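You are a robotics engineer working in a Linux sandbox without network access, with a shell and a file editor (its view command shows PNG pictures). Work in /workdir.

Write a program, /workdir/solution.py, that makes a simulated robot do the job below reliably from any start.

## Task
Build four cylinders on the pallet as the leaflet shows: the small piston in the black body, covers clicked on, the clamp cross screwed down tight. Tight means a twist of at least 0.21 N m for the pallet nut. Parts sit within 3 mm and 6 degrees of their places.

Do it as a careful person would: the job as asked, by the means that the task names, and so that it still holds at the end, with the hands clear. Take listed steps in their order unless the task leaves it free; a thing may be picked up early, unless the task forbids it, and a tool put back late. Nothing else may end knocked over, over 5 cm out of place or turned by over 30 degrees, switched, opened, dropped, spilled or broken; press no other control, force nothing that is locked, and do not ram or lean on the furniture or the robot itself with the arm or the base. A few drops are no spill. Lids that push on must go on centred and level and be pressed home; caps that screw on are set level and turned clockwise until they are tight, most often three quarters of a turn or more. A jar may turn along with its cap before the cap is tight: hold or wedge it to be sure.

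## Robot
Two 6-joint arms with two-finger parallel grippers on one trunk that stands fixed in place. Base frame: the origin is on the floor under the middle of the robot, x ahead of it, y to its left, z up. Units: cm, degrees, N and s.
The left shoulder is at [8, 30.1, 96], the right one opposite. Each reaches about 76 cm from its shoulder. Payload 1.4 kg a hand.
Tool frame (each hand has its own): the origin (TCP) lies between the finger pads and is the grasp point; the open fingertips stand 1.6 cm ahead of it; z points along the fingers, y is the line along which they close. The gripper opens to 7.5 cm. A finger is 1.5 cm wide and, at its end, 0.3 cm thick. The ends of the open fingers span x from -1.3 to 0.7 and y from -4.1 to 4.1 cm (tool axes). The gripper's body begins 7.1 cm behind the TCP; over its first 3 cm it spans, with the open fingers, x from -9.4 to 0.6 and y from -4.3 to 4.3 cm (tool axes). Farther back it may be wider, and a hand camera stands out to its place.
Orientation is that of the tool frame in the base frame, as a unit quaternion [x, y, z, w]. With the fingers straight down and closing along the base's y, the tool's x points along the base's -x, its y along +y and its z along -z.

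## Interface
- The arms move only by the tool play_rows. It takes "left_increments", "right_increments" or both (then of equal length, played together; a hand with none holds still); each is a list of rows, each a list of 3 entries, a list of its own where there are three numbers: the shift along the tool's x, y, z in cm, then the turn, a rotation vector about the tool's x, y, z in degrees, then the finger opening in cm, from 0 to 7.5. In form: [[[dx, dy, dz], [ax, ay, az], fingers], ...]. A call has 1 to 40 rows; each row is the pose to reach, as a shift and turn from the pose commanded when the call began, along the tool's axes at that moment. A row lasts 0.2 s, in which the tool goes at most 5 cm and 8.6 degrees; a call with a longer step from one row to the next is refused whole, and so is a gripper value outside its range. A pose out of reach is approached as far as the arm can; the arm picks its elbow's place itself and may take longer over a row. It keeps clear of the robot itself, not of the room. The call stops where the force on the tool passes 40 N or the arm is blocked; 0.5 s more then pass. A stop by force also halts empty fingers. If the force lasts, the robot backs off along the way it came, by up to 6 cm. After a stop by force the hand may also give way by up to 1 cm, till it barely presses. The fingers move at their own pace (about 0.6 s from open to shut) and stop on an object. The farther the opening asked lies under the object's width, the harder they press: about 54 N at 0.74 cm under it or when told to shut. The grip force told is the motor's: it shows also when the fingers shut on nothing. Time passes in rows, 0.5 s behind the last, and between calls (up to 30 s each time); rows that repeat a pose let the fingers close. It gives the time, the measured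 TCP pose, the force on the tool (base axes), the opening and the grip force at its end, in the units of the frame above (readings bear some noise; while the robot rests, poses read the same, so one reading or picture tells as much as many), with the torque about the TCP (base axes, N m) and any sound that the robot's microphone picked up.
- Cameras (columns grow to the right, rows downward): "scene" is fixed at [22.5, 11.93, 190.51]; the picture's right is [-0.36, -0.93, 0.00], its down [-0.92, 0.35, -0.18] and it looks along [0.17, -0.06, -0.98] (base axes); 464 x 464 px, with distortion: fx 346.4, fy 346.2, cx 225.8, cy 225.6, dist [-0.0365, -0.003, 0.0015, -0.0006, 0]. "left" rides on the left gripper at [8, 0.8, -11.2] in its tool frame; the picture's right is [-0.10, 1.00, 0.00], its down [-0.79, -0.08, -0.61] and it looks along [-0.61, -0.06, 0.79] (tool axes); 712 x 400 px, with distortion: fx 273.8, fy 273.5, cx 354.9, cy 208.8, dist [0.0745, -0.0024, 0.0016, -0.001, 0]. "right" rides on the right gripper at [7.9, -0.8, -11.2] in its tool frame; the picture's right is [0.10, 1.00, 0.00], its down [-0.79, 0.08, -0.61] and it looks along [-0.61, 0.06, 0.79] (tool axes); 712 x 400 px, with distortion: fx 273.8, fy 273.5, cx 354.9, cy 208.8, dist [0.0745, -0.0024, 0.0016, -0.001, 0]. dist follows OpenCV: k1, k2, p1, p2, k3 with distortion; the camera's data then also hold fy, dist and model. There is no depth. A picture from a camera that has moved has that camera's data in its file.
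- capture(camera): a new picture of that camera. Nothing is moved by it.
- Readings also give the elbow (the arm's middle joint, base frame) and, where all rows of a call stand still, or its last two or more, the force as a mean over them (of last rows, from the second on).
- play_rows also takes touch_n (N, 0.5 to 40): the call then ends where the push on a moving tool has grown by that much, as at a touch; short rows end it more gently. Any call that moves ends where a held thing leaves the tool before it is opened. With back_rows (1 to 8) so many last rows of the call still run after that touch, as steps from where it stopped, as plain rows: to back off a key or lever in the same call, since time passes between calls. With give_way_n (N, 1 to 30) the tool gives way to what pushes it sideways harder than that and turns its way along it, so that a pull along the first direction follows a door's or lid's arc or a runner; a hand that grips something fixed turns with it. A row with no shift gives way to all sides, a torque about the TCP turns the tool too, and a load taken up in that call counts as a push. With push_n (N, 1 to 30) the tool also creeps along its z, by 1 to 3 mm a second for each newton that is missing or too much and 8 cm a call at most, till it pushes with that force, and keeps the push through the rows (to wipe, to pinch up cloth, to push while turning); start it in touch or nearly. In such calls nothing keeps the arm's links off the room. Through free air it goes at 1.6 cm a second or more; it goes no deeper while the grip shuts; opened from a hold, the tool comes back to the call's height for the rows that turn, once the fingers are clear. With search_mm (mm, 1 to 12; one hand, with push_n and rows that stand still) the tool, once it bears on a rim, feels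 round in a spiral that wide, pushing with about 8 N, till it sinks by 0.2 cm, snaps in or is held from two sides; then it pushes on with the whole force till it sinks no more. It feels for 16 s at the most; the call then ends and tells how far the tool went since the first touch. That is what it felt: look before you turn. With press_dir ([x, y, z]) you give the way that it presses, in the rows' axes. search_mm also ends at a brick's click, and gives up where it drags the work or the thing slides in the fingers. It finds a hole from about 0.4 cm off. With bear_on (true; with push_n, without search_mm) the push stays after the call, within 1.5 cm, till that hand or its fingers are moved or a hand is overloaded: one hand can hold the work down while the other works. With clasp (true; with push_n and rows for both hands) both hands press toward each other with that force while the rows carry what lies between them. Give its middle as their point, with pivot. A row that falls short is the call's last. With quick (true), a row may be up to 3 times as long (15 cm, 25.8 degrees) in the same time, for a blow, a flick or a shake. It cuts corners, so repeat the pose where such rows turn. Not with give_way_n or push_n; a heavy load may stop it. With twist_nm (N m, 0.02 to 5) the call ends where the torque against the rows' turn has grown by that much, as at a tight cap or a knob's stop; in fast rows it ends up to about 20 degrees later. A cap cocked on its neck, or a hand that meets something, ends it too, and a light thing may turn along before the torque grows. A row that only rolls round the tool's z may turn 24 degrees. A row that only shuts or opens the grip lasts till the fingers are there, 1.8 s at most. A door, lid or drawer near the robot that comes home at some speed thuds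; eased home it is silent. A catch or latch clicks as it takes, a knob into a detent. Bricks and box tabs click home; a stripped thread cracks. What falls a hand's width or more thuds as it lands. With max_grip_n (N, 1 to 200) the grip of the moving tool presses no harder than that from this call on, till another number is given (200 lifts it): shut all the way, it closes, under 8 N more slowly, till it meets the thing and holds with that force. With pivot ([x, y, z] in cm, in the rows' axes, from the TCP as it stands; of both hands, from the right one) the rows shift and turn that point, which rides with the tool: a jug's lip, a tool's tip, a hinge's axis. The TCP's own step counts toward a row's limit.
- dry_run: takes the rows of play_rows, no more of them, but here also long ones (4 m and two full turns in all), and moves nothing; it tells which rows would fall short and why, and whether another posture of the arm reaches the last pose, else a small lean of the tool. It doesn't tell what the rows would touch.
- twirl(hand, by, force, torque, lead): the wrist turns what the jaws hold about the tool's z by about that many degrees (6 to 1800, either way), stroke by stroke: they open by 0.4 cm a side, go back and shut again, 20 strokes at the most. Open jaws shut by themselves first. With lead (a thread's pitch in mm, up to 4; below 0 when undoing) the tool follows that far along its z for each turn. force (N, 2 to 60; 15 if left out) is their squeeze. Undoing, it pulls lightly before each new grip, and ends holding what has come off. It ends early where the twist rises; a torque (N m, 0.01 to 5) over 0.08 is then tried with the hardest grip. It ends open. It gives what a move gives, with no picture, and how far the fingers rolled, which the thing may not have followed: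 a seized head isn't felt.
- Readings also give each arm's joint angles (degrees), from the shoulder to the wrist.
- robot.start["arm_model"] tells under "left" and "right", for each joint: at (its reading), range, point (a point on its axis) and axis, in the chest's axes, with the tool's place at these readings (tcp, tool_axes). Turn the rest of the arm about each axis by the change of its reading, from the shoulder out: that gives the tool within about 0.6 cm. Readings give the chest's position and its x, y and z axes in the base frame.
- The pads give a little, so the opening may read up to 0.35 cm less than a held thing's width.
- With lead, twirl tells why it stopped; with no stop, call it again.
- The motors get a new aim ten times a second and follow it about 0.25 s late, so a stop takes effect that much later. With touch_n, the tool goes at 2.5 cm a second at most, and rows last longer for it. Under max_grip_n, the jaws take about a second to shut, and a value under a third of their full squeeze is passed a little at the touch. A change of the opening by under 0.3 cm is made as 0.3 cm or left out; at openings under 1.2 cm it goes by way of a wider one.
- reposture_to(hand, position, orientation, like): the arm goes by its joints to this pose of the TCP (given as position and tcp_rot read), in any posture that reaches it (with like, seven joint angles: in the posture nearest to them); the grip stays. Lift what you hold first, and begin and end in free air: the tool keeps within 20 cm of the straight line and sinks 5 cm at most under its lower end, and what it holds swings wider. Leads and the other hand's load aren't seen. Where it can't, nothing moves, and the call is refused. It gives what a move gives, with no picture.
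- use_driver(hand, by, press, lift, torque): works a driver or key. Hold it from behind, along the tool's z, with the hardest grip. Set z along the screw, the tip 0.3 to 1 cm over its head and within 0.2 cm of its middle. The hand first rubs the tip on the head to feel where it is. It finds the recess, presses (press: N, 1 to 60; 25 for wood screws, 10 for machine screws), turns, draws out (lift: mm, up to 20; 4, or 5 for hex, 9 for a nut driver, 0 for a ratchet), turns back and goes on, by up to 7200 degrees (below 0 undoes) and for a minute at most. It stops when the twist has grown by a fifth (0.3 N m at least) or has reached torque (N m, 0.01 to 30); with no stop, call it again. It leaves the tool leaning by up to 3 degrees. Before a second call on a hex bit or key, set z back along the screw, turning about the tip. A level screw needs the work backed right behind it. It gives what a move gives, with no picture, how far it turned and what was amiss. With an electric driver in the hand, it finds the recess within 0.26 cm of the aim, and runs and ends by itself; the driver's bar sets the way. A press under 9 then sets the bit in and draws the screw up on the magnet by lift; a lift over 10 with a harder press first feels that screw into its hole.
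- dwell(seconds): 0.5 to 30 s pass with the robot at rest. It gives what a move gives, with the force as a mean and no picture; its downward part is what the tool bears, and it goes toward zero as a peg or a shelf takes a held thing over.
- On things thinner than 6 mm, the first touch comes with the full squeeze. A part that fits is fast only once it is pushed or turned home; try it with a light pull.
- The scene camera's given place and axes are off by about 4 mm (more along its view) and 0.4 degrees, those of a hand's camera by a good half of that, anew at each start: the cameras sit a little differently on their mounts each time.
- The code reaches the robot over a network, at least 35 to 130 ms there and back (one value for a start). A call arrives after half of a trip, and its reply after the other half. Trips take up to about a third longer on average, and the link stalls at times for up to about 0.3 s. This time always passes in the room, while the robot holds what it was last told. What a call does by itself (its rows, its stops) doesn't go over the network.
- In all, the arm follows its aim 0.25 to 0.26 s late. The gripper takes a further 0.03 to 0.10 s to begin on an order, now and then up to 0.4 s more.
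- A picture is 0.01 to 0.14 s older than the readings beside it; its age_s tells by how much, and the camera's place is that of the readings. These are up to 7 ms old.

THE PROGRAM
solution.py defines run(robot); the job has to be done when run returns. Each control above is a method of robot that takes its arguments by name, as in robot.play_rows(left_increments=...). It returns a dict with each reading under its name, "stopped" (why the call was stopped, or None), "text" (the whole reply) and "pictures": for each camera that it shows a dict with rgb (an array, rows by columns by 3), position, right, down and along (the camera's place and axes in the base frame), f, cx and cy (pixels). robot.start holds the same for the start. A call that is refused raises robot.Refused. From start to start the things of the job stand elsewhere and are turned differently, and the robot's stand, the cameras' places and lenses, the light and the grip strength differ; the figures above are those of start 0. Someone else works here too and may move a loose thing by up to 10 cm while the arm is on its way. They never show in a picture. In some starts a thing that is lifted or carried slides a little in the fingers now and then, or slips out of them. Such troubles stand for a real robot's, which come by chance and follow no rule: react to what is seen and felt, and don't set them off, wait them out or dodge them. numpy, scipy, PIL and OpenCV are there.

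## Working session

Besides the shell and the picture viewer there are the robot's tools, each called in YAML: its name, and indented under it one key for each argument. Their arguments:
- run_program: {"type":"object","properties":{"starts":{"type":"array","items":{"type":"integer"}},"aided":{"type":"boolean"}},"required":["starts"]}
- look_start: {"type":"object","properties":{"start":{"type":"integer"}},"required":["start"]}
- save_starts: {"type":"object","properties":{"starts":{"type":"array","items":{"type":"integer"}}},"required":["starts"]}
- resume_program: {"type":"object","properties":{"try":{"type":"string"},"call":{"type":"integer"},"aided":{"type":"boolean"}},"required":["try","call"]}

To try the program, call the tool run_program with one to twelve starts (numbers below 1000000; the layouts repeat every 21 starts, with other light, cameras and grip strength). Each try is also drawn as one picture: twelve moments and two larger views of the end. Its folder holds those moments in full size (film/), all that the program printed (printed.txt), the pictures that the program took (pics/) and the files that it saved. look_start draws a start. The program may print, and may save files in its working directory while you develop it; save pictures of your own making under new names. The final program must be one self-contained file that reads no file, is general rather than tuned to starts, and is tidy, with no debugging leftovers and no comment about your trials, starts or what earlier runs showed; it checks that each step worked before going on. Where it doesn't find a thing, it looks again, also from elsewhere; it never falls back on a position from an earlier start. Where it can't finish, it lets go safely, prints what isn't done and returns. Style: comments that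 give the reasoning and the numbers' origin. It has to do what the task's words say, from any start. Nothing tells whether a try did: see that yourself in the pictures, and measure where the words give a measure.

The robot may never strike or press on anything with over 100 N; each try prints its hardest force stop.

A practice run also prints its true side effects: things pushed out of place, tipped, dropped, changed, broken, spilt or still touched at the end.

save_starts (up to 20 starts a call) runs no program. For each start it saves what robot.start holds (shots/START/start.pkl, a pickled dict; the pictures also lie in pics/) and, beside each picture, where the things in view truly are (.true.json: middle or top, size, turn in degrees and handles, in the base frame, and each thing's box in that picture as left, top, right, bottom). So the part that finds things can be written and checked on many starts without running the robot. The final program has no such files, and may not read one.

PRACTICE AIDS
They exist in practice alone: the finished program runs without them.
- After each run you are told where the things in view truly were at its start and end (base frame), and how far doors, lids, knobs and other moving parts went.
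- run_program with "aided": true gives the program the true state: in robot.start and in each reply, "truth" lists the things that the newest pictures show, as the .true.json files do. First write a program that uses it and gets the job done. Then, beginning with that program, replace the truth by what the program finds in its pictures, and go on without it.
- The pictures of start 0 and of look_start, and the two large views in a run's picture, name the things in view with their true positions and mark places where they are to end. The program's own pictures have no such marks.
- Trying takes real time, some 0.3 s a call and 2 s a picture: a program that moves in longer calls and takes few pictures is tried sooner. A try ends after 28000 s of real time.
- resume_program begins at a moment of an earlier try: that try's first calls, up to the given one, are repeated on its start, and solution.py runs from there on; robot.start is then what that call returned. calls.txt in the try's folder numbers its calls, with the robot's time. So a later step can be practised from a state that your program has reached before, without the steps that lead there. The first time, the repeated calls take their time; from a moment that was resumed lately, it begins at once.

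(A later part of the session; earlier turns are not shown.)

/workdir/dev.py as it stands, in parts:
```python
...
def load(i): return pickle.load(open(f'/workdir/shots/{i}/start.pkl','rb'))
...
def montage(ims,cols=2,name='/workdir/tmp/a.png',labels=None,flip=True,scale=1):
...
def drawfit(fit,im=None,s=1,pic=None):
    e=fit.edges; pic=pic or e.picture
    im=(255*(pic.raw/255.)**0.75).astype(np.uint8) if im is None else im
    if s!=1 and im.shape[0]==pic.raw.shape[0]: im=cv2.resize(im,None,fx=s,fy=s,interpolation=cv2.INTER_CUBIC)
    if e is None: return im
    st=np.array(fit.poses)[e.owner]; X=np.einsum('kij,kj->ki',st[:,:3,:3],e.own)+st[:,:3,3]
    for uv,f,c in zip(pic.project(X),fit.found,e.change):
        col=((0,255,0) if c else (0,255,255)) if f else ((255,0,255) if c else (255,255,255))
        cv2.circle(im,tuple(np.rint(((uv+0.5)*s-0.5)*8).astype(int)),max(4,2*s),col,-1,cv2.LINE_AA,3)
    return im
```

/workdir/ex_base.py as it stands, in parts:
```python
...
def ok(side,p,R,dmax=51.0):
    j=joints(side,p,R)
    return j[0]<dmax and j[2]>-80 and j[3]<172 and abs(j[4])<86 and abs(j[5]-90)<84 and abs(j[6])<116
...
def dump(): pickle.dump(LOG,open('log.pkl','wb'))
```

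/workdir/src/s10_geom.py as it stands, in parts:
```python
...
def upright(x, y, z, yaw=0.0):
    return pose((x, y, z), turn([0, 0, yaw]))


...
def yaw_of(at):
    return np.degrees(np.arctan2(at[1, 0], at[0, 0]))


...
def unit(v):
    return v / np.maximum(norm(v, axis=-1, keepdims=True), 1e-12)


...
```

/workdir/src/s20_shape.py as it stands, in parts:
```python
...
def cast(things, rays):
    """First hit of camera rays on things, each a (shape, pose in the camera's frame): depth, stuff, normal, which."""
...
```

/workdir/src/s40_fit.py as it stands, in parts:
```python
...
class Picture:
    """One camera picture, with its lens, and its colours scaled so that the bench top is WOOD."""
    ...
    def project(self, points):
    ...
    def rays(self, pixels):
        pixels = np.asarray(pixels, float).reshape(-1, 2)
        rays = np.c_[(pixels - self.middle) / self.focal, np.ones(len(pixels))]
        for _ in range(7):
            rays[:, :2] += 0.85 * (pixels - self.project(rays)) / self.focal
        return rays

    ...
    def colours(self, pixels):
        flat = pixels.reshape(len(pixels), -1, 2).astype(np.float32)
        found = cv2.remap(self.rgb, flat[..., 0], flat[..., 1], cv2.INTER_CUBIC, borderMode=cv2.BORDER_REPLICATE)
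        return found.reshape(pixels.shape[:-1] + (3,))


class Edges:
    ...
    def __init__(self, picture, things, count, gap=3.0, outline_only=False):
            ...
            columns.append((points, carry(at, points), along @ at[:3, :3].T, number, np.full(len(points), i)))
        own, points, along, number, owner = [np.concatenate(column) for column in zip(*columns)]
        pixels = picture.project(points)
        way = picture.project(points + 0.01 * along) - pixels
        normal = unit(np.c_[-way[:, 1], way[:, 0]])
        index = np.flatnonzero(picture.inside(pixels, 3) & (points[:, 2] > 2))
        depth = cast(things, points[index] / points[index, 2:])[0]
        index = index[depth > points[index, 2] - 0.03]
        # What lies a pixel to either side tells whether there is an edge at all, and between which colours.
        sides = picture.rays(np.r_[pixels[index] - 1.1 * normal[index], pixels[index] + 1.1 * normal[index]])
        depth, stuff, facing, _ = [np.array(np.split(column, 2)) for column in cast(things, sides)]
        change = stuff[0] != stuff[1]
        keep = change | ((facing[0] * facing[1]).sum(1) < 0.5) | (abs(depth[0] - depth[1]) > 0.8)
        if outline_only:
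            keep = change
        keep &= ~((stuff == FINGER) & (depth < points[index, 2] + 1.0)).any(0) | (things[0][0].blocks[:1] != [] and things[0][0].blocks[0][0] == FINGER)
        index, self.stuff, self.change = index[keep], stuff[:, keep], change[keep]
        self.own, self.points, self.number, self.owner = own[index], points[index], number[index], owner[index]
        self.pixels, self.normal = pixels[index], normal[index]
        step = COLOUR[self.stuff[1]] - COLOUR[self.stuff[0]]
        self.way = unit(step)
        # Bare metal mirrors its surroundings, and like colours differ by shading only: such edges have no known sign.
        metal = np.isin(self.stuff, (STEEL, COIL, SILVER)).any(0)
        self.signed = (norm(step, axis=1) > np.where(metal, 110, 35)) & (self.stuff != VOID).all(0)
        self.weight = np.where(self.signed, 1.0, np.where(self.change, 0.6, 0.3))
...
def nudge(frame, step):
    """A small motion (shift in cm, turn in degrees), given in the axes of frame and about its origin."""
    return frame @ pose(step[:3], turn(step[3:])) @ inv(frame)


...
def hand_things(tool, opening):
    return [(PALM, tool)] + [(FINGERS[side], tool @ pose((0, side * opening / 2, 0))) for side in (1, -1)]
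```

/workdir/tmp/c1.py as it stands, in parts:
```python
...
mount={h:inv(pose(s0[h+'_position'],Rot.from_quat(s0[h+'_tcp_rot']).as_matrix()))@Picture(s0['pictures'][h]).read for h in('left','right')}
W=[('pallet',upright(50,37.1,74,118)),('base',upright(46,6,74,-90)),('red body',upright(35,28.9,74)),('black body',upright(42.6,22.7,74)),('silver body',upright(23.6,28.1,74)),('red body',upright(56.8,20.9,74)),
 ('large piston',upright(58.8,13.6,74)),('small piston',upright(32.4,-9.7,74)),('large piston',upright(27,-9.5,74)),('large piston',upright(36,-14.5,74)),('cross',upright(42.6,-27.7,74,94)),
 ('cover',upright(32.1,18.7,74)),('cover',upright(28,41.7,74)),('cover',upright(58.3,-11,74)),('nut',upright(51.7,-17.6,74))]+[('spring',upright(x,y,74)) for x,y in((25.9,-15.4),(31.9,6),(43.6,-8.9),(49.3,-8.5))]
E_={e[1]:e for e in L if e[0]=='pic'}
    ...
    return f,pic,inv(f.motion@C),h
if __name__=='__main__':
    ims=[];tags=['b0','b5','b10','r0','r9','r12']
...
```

View /workdir/tmp/a.png

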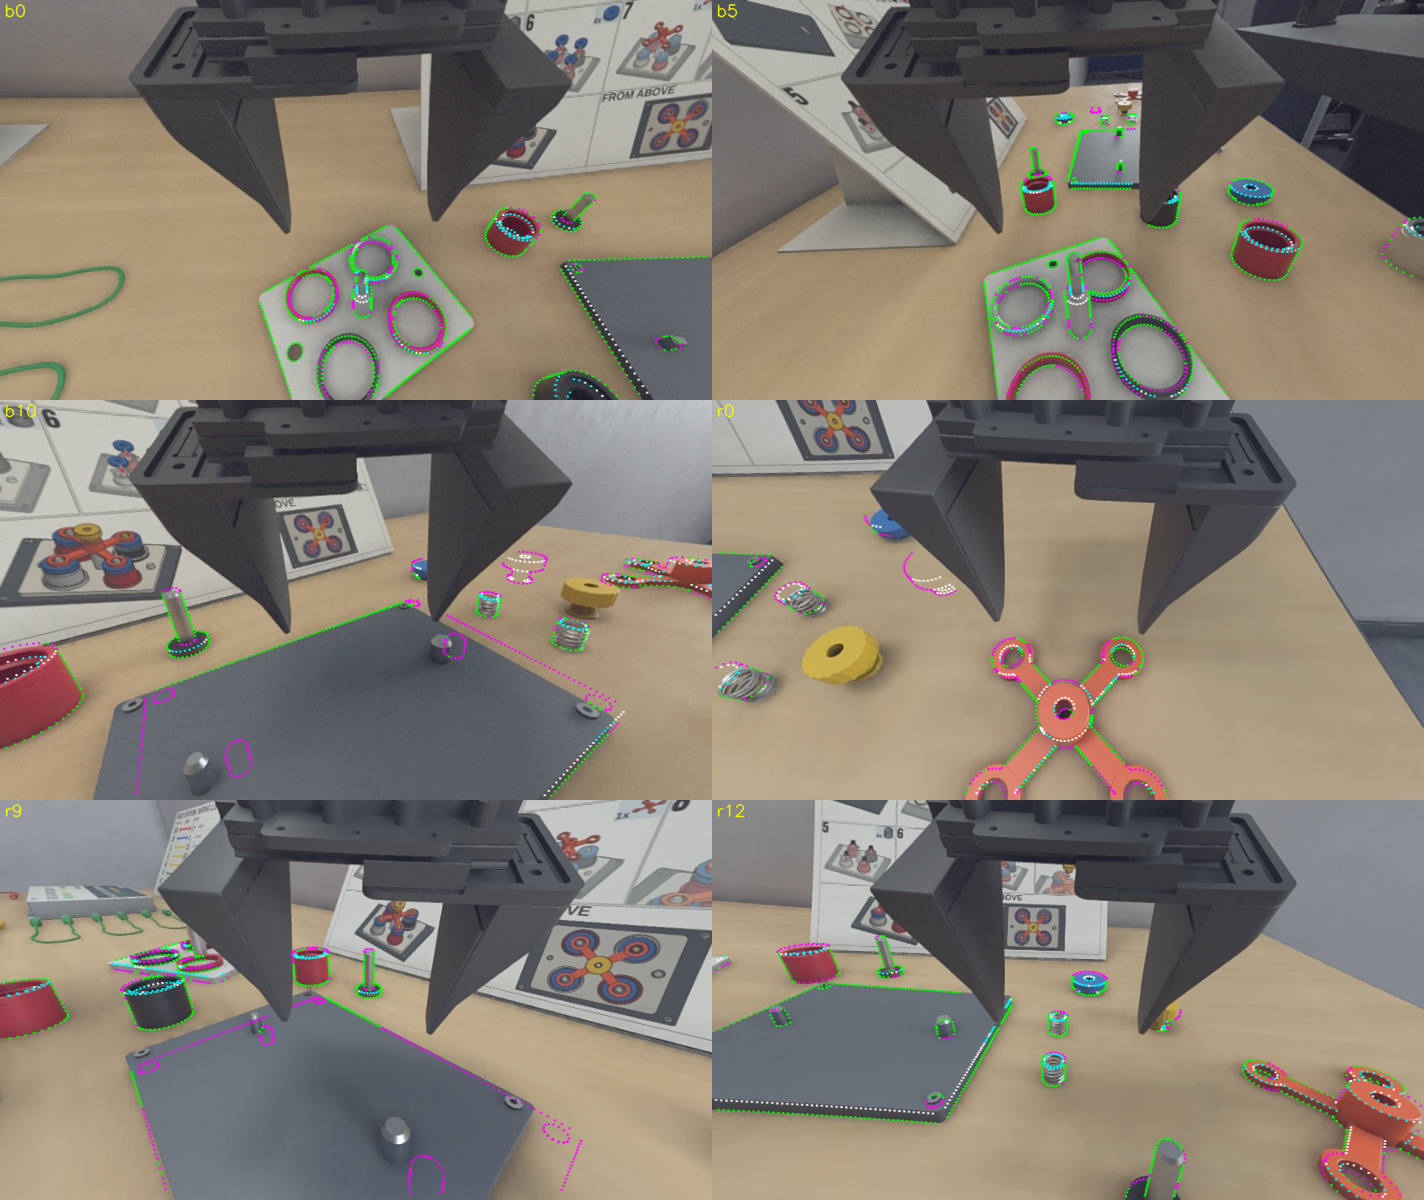

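```bash
cd /workdir; cat > tmp/ba.py <<'E'
import scipy.sparse as sp
def edge_ba(fits,names_list,keys_list,free,show=True,minw=15):
    """fits: Fit objects; names_list: shape names per fit; keys_list: object key per thing; free: key->sigma6"""
    cols={}; I=[];J=[];V=[];b=[];w=[];row=0;sig={}; cnt={}
    def col(k,s):
        if k not in cols: cols[k]=len(cols); sig[k]=s
        return cols[k]
    for fi,(f,names,keys) in enumerate(zip(fits,names_list,keys_list)):
        e=f.edges; pic=e.picture
        st=np.array(f.poses)[e.owner]; X=np.einsum('kij,kj->ki',st[:,:3,:3],e.own)+st[:,:3,3]
        pull=np.stack([((pic.project(X+1e-3*a)-pic.project(X))*e.normal).sum(1) for a in np.eye(3)],1)*1e3
        for k in range(len(X)):
            if f.weight[k]<0.01: continue
            ent=[(col(('cam',fi,a),10),v) for a,v in enumerate(np.r_[pull[k],np.radians(np.cross(X[k],pull[k]))])]
            o=e.owner[k]; pl=pull[k]@st[k,:3,:3]; n=names[o]; sh=SHAPES[n]
            s6=free(keys[o])
            for a,v in enumerate(np.r_[pl,np.radians(np.cross(e.own[k],pl))]):
                if s6[a]>0: ent.append((col(('obj',keys[o],a),s6[a]),v))
            num=e.number[k]
            if n in('red body','silver body'): n='red body'
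            if num<1000:
                li,j=divmod(num,40); at=sh.lathes[li][2]; prof=sh.lathes[li][1]
                rad=unit((e.own[k]-at)*[1,1,0])
                g=min(i for i,l in enumerate(sh.lathes) if l[1].shape==prof.shape and np.allclose(l[1],prof))
                if j<20: key=(n,g,'circle',tuple(prof[j].round(3).tolist()))
                else: key=(n,g,'side',tuple(prof[j-20].round(3).tolist()))
                ent.append((col(key+('r',),.3),pl@rad))
                if j<20 and not(prof[j][1]==0): ent.append((col(key+('z',),.3),pl[2]))
                if at.any():
                    if n=='pallet' and li<4 or n=='cross': ent.append((col((n,g,'at','xy'),.3),pl@np.sign(at)))
                    else:
                        for a in(0,1):
                            if at[a]: ent.append((col((n,g,'at','xy'[a]),.3),pl[a]*np.sign(at[a])))
            else:
                a,c=sh.lines[num-1000]; d=unit(c-a); out=np.cross(d,UP)
                key=(n,'line',round(float(abs(a@out)),2),round(float(a[2]),2))
                ent.append((col(key+('out',),.3),pl@out*np.sign(a@out)))
                if a[2]>0: ent.append((col(key+('z',),.3),pl[2]))
            for c,v in ent: I.append(row);J.append(c);V.append(v)
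            b.append(f.miss[k]);w.append(f.weight[k]);row+=1
    A=sp.csr_matrix((V,(I,J)),shape=(row,len(cols))); b=np.array(b); w=np.array(w)
    S=np.array([sig[k] for k in cols]); ww=w
    for it in range(3):
        H=(A.T@sp.diags(ww)@A).toarray()+np.diag(1/S**2); x=np.linalg.solve(H,A.T@(ww*b)); r=b-A@x; ww=w/(1+(r/0.6)**2)
    sd=np.sqrt(np.diag(np.linalg.inv(H)))
    print('rms',np.sqrt((ww*b*b).sum()/ww.sum()),np.sqrt((ww*r*r).sum()/ww.sum()))
    out={}
    for k,c in cols.items():
        if k[0] not in('cam','obj') and sd[c]<0.05: out.setdefault(k[:-1],[]).append('%s %+.3f(%.3f)'%(k[-1],x[c],sd[c]))
    if show:
        for k in sorted(out,key=str): print(k,*out[k])
    return {k:x[c] for k,c in cols.items()}
E
cat > tmp/c2.py <<'E'
exec(open('/workdir/tmp/c1.py').read().split("if __name__")[0]); exec(open('/workdir/tmp/ba.py').read())
import os
W[1]=('base',upright(46,6.5,74,-90)); W[14]=('nut',upright(45.4,-15.2,74))
eyes={}
if os.path.exists('/workdir/tmp/c2.pkl'): W,eyes=pickle.load(open('/workdir/tmp/c2.pkl','rb'))
tags=[t for t in E_ if t[0] in 'br' and t not in('r10','r11','r12','r13')]+['f0','f1']
for it in range(2):
    fits=[];ok=[]
    for t in tags:
        e=E_[t]; h=e[2]; pic=Picture(e[3]); C=inv(eyes.get(t,pic.read)); tool=inv(mount[h])
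        f=Fit(pic,[(SHAPES[n],C@at) for n,at in W],hand_things(tool,7.5),tool,np.array([1,1,1,4,4,4.]),search=0 if t in eyes else 30,reaches=(5,4) if t in eyes else (12,8,5,4),riders=[(SHAPES['table'],C@upright(0,0,74))])
        if f.share>0.5: eyes[t]=inv(f.motion@C); fits.append(f); ok.append(t)
        else: eyes.pop(t,None)
        if it: print(t,round(f.share,2),end='; ')
    x=edge_ba(fits,[[n for n,_ in W]]*len(fits),[list(range(len(W)))]*len(fits),lambda k:[.5,.5,0,0,0,.5] if k in(1,14) else [.03,.03,0,0,0,.4],show=it==1)
    for i,(n,at) in enumerate(W):
        W[i]=(n,nudge(at,np.array([x.get(('obj',i,a),0) for a in range(6)]))@at)
pickle.dump((W,eyes),open('/workdir/tmp/c2.pkl','wb'))
print([(n,at[:2,3].round(2).tolist(),round(yaw_of(at),1)) for n,at in W])
E
rm -f tmp/c2.pkl; python3 tmp/c2.py
```

```text
rms 0.35963433159370534 0.28556028860742116
b0 0.69; b1 0.51; b2 0.58; b3 0.67; b4 0.6; b5 0.69; b6 0.59; b7 0.65; b8 0.44; b9 0.38; b10 0.39; b11 0.42; b12 0.43; b13 0.52; b14 0.39; black 0.52; r0 0.44; r1 0.45; r2 0.45; r3 0.51; r4 0.29; r5 0.36; r6 0.37; r7 0.6; r8 0.61; r9 0.5; f0 0.69; f1 0.68; rms 0.3584104189338501 0.28380860525907753
('base', 'line', 10.0, 0.0) out -0.018(0.040)
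('base', 'line', 10.0, 0.8) z +0.056(0.049)
('base', 'line', 7.2, 0.8) out +0.013(0.037)
('base', 2, 'at') x +0.032(0.049) y -0.014(0.045)
('base', 2, 'circle', (0.45, 0.86)) r -0.007(0.038) z +0.021(0.039)
('black body', 0, 'circle', (2.0, 0.0)) r -0.016(0.021)
('black body', 0, 'circle', (2.0, 3.2)) r -0.007(0.018) z +0.013(0.038)
('black body', 0, 'side', (2.0, 0.0)) r -0.014(0.012)
('cover', 0, 'circle', (1.55, 0.0)) r -0.034(0.041)
('cover', 0, 'circle', (2.0, 0.5)) r -0.027(0.040)
('cover', 0, 'circle', (2.0, 1.4)) r -0.013(0.026) z -0.068(0.038)
('cover', 0, 'side', (2.0, 0.5)) r -0.025(0.027)
('cross', 'line', 0.6, 0.0) out +0.011(0.049)
('cross', 'line', 0.6, 0.5) out +0.020(0.050)
('large piston', 0, 'circle', (1.25, 0.0)) r -0.031(0.028)
('large piston', 0, 'circle', (1.25, 0.5)) r +0.005(0.023) z +0.038(0.046)
('large piston', 0, 'side', (1.25, 0.0)) r -0.005(0.027)
('large piston', 1, 'side', (0.5, 0.5)) r -0.006(0.010)
('pallet', 'line', 6.2, 0.0) out +0.002(0.017)
('pallet', 'line', 6.2, 0.8) out +0.018(0.016) z -0.050(0.034)
('pallet', 'line', 7.9, 0.8) out +0.037(0.019) z -0.076(0.033)
('pallet', 0, 'at') xy -0.009(0.008)
('pallet', 0, 'circle', (2.08, 0.8)) r +0.012(0.016) z -0.051(0.034)
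('pallet', 0, 'circle', (2.08, 1.18)) r -0.003(0.013) z +0.014(0.036)
('pallet', 0, 'circle', (2.2, 1.3)) r -0.013(0.021) z +0.028(0.030)
('pallet', 0, 'circle', (2.4, 0.8)) r -0.013(0.015) z -0.071(0.040)
('pallet', 0, 'circle', (2.4, 1.3)) r -0.000(0.010) z +0.011(0.026)
('pallet', 0, 'side', (2.4, 0.8)) r +0.006(0.019)
('pallet', 4, 'at') x +0.030(0.038)
('pallet', 4, 'circle', (0.65, 0.805)) r -0.017(0.021)
('pallet', 5, 'at') x +0.019(0.033)
('pallet', 5, 'circle', (0.45, 0.805)) r -0.027(0.018) z -0.064(0.040)
('pallet', 6, 'circle', (0.28, 8.1)) r +0.002(0.037)
('pallet', 6, 'circle', (0.4, 7.9)) r -0.015(0.029)
('pallet', 6, 'circle', (0.8, 0.8)) r +0.009(0.029)
('pallet', 6, 'circle', (0.8, 4.6)) r +0.015(0.016)
('pallet', 6, 'side', (0.4, 4.6)) r +0.002(0.008)
('pallet', 6, 'side', (0.8, 0.8)) r +0.003(0.009)
('red body', 0, 'circle', (2.0, 0.0)) r -0.044(0.022)
('red body', 0, 'circle', (2.0, 3.2)) r -0.016(0.018) z -0.060(0.033)
('red body', 0, 'side', (2.0, 0.0)) r -0.029(0.011)
('spring', 0, 'circle', (0.8, 0.0)) r -0.033(0.038)
('spring', 0, 'circle', (0.8, 1.6)) r -0.007(0.049)
('spring', 0, 'side', (0.8, 0.0)) r -0.008(0.024)
[('pallet', [50.01, 37.09], np.float64(118.1)), ('base', [46.1, 6.7], np.float64(-90.2)), ('red body', [34.98, 28.89], np.float64(-0.0)), ('black body', [42.6, 22.72], np.float64(0.0)), ('silver body', [23.59, 28.1], np.float64(-0.0)), ('red body', [56.81, 20.9], np.float64(0.0)), ('large piston', [58.8, 13.6], np.float64(0.0)), ('small piston', [32.4, -9.7], np.float64(0.0)), ('large piston', [27.0, -9.5], np.float64(-0.0)), ('large piston', [36.0, -14.5], np.float64(0.0)), ('cross', [42.6, -27.7], np.float64(93.9)), ('cover', [32.09, 18.7], np.float64(0.0)), ('cover', [28.01, 41.71], np.float64(0.0)), ('cover', [58.3, -11.01], np.float64(-0.0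)), ('nut', [45.39, -14.98], np.float64(0.0)), ('spring', [25.9, -15.4], np.float64(0.0)), ('spring', [31.9, 6.0], np.float64(0.0)), ('spring', [43.6, -8.9], np.float64(0.0)), ('spring', [49.3, -8.49], np.float64(-0.0))]
```

```bash
cd /workdir; cat > tmp/c3.py <<'E'
exec(open('/workdir/tmp/c1.py').read().split("if __name__")[0])
W,eyes=pickle.load(open('/workdir/tmp/c2.pkl','rb'))
ims=[]
for t in sys.argv[1:]:
    e=E_[t]; h=e[2]; pic=Picture(e[3]); C=inv(eyes.get(t,pic.read)); tool=inv(mount[h])
    f=Fit(pic,[(SHAPES[n],C@at) for n,at in W],hand_things(tool,7.5),tool,np.array([1,1,1,4,4,4.]),search=0 if t in eyes else 30,reaches=(5,3,2) if t in eyes else (12,8,5,3,2),riders=[(SHAPES['table'],C@upright(0,0,74))])
    print(t,f.share)
    ims.append(drawfit(f,s=2.5)[:620])
montage(ims,1)
E
python3 tmp/c3.py b1 b10 r5
```

```text
b1 0.6601976005645732Traceback (most recent call last):
  File "/workdir/tmp/c3.py", line 8, in <module>
    ims.append(drawfit(f,s=2.5)[:620])
               ~~~~~~~^^^^^^^^^
  File "/workdir/dev.py", line 62, in drawfit
    cv2.circle(im,tuple(np.rint(((uv+0.5)*s-0.5)*8).astype(int)),max(4,2*s),col,-1,cv2.LINE_AA,3)
    ~~~~~~~~~~^^^^^^^^^^^^^^^^^^^^^^^^^^^^^^^^^^^^^^^^^^^^^^^^^^^^^^^^^^^^^^^^^^^^^^^^^^^^^^^^^^^
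cv2.error: OpenCV(4.12.0) :-1: error: (-5:Bad argument) in function 'circle'
> Overload resolution failed:
>  - Argument 'radius' is required to be an integer
>  - Argument 'radius' is required to be an integer
```

View /workdir/tmp/a.png

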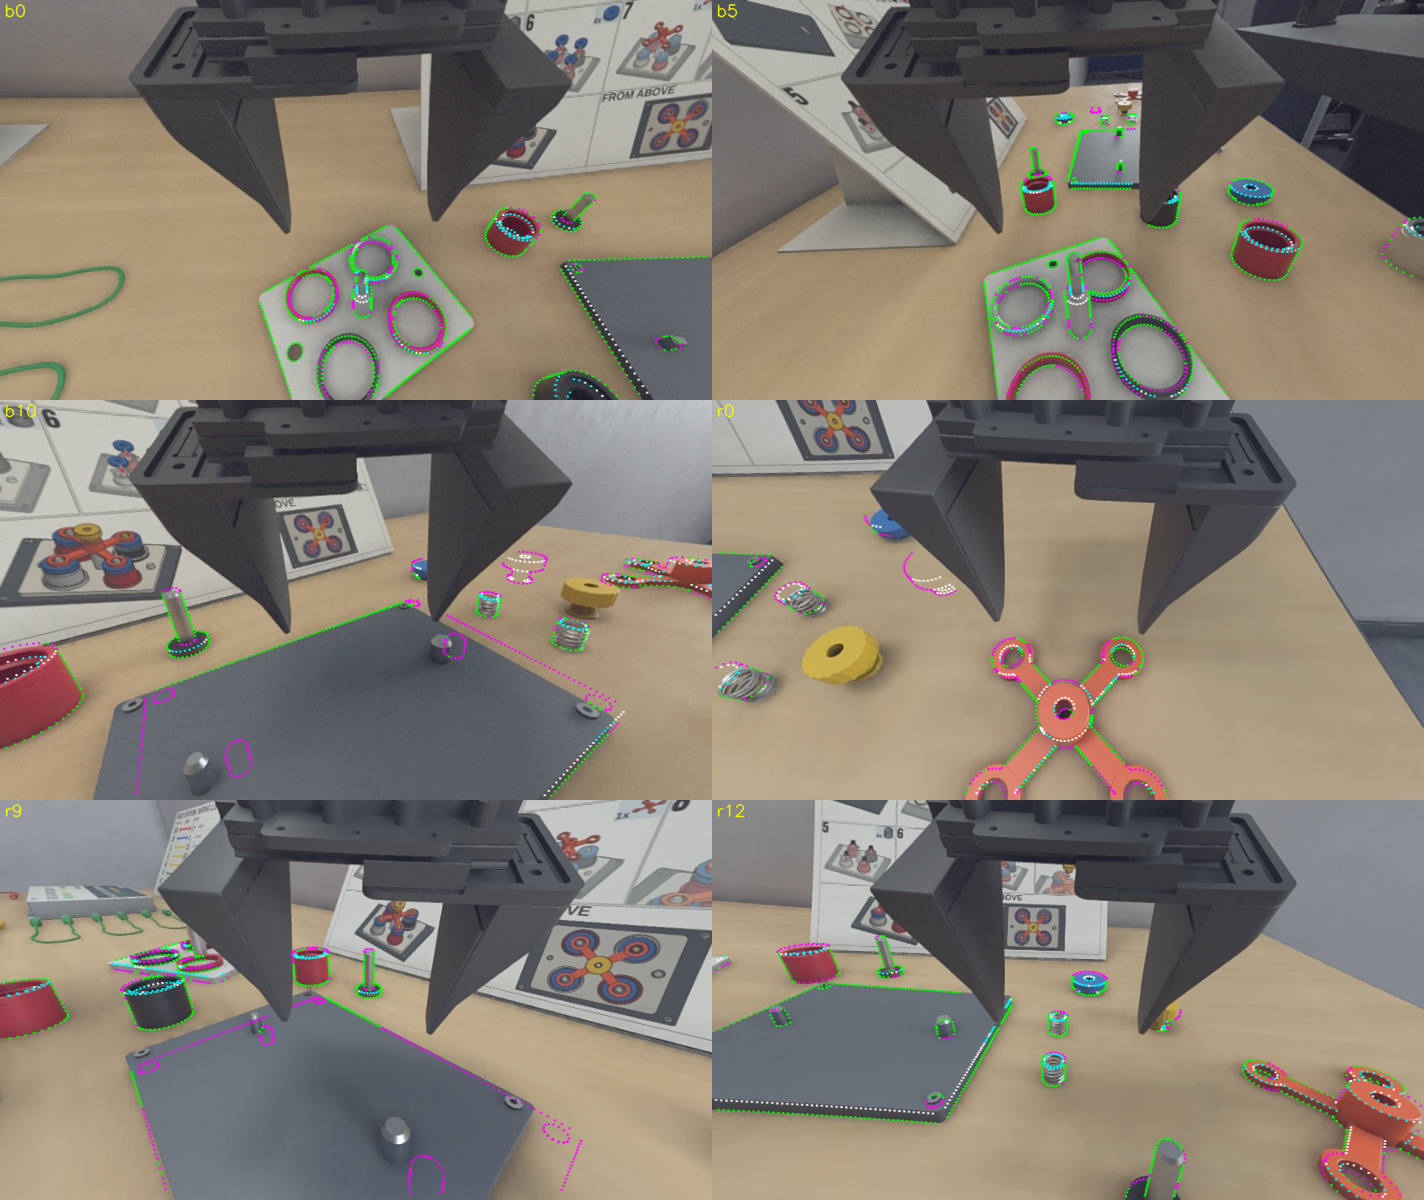

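```bash
cd /workdir; sed -i 's/max(4,2\*s),col/int(max(4,2.5*s)),col/' dev.py; python3 - <<'E'
s=open('src/s40_fit.py').read()
a=s.index("        # What lies a pixel to either side"); b=s.index("        index, self.stuff, self.change")
s=s[:a]+'''        # What lies just to either side tells whether there is an edge at all, and between which colours.  A crease
        # within one colour is weak, and of use only where no change of colour lies within two pixels.
        sides = picture.rays(np.concatenate([pixels[index] + k * normal[index] for k in (-0.25, 0.25, -2, 2)]))
        depth, stuff, facing, _ = [np.array(np.split(column, 4)) for column in cast(things, sides)]
        change = stuff[0] != stuff[1]
        crease = ((facing[2] * facing[3]).sum(1) < 0.5) | (abs(depth[0] - depth[1]) > 0.8)
        crease &= ((facing[0] * facing[1]).sum(1) < 0.85) | (abs(depth[0] - depth[1]) > 0.8)
        keep = change | (crease & (stuff[2:] == stuff[0]).all(0) & (not outline_only))
        keep &= ~((stuff == FINGER) & (depth < points[index, 2] + 1.0)).any(0)
        stuff = stuff[:2]
'''+s[b:]
open('src/s40_fit.py','w').write(s)
E
sed -i 's/upright(46,6.5,74,-90)/upright(46.1,7,74,-90)/; s/upright(45.4,-15.2,74)/upright(45.4,-15,74)/; s/f.share>0.5/f.share>0.3/' tmp/c2.py; rm tmp/c2.pkl; python3 tmp/c2.py; python3 tmp/c3.py b1 b10 r5
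```

```text
rms 0.32196671692328077 0.2656517858529075
b0 0.71; b1 0.66; b2 0.7; b3 0.69; b4 0.6; b5 0.71; b6 0.63; b7 0.67; b8 0.48; b9 0.51; b10 0.58; b11 0.53; b12 0.57; b13 0.57; b14 0.52; black 0.56; r0 0.53; r1 0.47; r2 0.47; r3 0.56; r4 0.6; r5 0.42; r6 0.5; r7 0.65; r8 0.66; r9 0.51; f0 0.74; f1 0.71; rms 0.3128465436690559 0.2586130317987649
('base', 'line', 10.0, 0.0) out +0.019(0.017)
('base', 'line', 10.0, 0.8) out +0.005(0.020) z +0.029(0.023)
('base', 'line', 7.2, 0.0) out -0.003(0.019)
('base', 'line', 7.2, 0.8) out +0.015(0.017) z +0.002(0.026)
('base', 0, 'at') x -0.005(0.030)
('base', 0, 'circle', (0.6, 0.8)) r -0.018(0.044)
('base', 0, 'circle', (0.6, 1.8)) r +0.003(0.040)
('base', 0, 'side', (0.6, 0.8)) r -0.005(0.022)
('base', 1, 'at') x +0.010(0.026)
('base', 1, 'circle', (0.4, 0.8)) r -0.020(0.044)
('base', 1, 'circle', (0.4, 1.8)) r +0.023(0.050)
('base', 1, 'side', (0.4, 0.8)) r +0.009(0.025)
('base', 2, 'at') x +0.015(0.025) y -0.003(0.020)
('base', 2, 'circle', (0.45, 0.8)) r -0.003(0.036) z +0.033(0.046)
('base', 2, 'circle', (0.45, 0.86)) r -0.001(0.024) z +0.005(0.033)
('black body', 0, 'circle', (2.0, 0.0)) r -0.005(0.017)
('black body', 0, 'circle', (2.0, 3.2)) r +0.001(0.015) z -0.044(0.033)
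('black body', 0, 'side', (2.0, 0.0)) r -0.009(0.010)
('cover', 0, 'circle', (1.55, 0.0)) r -0.021(0.035)
('cover', 0, 'circle', (2.0, 0.5)) r -0.018(0.032)
('cover', 0, 'circle', (2.0, 1.4)) r -0.014(0.020) z -0.040(0.031)
('cover', 0, 'side', (2.0, 0.5)) r -0.020(0.020)
('cross', 'line', 0.6, 0.0) out +0.001(0.015)
('cross', 'line', 0.6, 0.5) out +0.012(0.020) z -0.042(0.046)
('cross', 0, 'circle', (1.4, 0.0)) r -0.010(0.037)
('cross', 0, 'circle', (1.4, 2.2)) r -0.025(0.023) z +0.017(0.046)
('cross', 0, 'side', (1.4, 0.0)) r -0.014(0.018)
('cross', 1, 'at') xy -0.030(0.020)
('cross', 1, 'circle', (0.7, 0.0)) r -0.001(0.022)
('cross', 1, 'circle', (0.7, 0.5)) r -0.015(0.031) z -0.005(0.045)
('cross', 1, 'circle', (1.2, 0.0)) r -0.008(0.029)
('cross', 1, 'circle', (1.2, 0.5)) r +0.029(0.021) z -0.035(0.034)
('cross', 1, 'side', (1.2, 0.0)) r +0.019(0.031)
('large piston', 0, 'circle', (1.25, 0.0)) r -0.018(0.019)
('large piston', 0, 'circle', (1.25, 0.5)) r +0.003(0.019) z +0.020(0.039)
('large piston', 0, 'side', (1.25, 0.0)) r +0.000(0.016)
('large piston', 1, 'side', (0.5, 0.5)) r -0.005(0.007)
('nut', 0, 'circle', (1.8, 2.6)) r -0.008(0.046)
('nut', 0, 'side', (1.8, 1.6)) r +0.006(0.045)
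('pallet', 'line', 6.2, 0.0) out +0.007(0.016)
('pallet', 'line', 6.2, 0.8) out +0.006(0.018) z -0.020(0.035)
('pallet', 'line', 7.9, 0.8) out +0.037(0.018) z -0.075(0.030)
('pallet', 0, 'at') xy -0.014(0.007)
('pallet', 0, 'circle', (2.08, 0.8)) r +0.008(0.015) z -0.027(0.026)
('pallet', 0, 'circle', (2.08, 1.18)) r +0.005(0.020) z +0.045(0.044)
('pallet', 0, 'circle', (2.2, 1.3)) z +0.040(0.047)
('pallet', 0, 'circle', (2.4, 0.8)) r -0.011(0.015) z -0.041(0.024)
('pallet', 0, 'circle', (2.4, 1.3)) r +0.005(0.011) z +0.021(0.024)
('pallet', 0, 'side', (2.4, 0.8)) r +0.005(0.018)
('pallet', 4, 'at') x +0.024(0.036)
('pallet', 4, 'circle', (0.65, 0.805)) r -0.014(0.021)
('pallet', 5, 'at') x +0.020(0.026)
('pallet', 5, 'circle', (0.45, 0.805)) r -0.029(0.016) z -0.058(0.030)
('pallet', 6, 'circle', (0.4, 7.9)) r -0.018(0.033)
('pallet', 6, 'circle', (0.8, 0.8)) r +0.010(0.036)
('pallet', 6, 'circle', (0.8, 4.6)) r +0.012(0.021)
('pallet', 6, 'side', (0.4, 4.6)) r +0.000(0.008)
('pallet', 6, 'side', (0.8, 0.8)) r +0.005(0.008)
('red body', 0, 'circle', (2.0, 0.0)) r -0.032(0.014)
('red body', 0, 'circle', (2.0, 3.2)) r -0.020(0.020) z -0.040(0.029)
('red body', 0, 'side', (2.0, 0.0)) r -0.020(0.008)
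('spring', 0, 'circle', (0.8, 0.0)) r -0.011(0.017)
('spring', 0, 'circle', (0.8, 1.6)) r -0.000(0.016) z -0.016(0.031)
('spring', 0, 'side', (0.8, 0.0)) r -0.002(0.008)
[('pallet', [50.01, 37.11], np.float64(118.1)), ('base', [46.16, 7.0], np.float64(-90.3)), ('red body', [35.0, 28.9], np.float64(-0.0)), ('black body', [42.58, 22.71], np.float64(-0.0)), ('silver body', [23.59, 28.1], np.float64(0.0)), ('red body', [56.78, 20.9], np.float64(0.0)), ('large piston', [58.8, 13.58], np.float64(0.0)), ('small piston', [32.41, -9.7], np.float64(-0.0)), ('large piston', [26.99, -9.5], np.float64(-0.0)), ('large piston', [36.02, -14.5], np.float64(-0.0)), ('cross', [42.6, -27.69], np.float64(93.8)), ('cover', [32.09, 18.7], np.float64(0.0)), ('cover', [28.01, 41.71], np.float64(-0.0)), ('cover', [58.3, -11.0], np.float64(-0.0)), ('nut', [45.41, -14.98], np.float64(-0.0)), ('spring', [25.9, -15.4], np.float64(-0.0)), ('spring', [31.91, 6.0], np.float64(0.0)), ('spring', [43.61, -8.91], np.float64(-0.0)), ('spring', [49.31, -8.5], np.float64(-0.0))]
b1 0.6779279279279282
b10 0.5194316757208524
r5 0.40022848438690023
```

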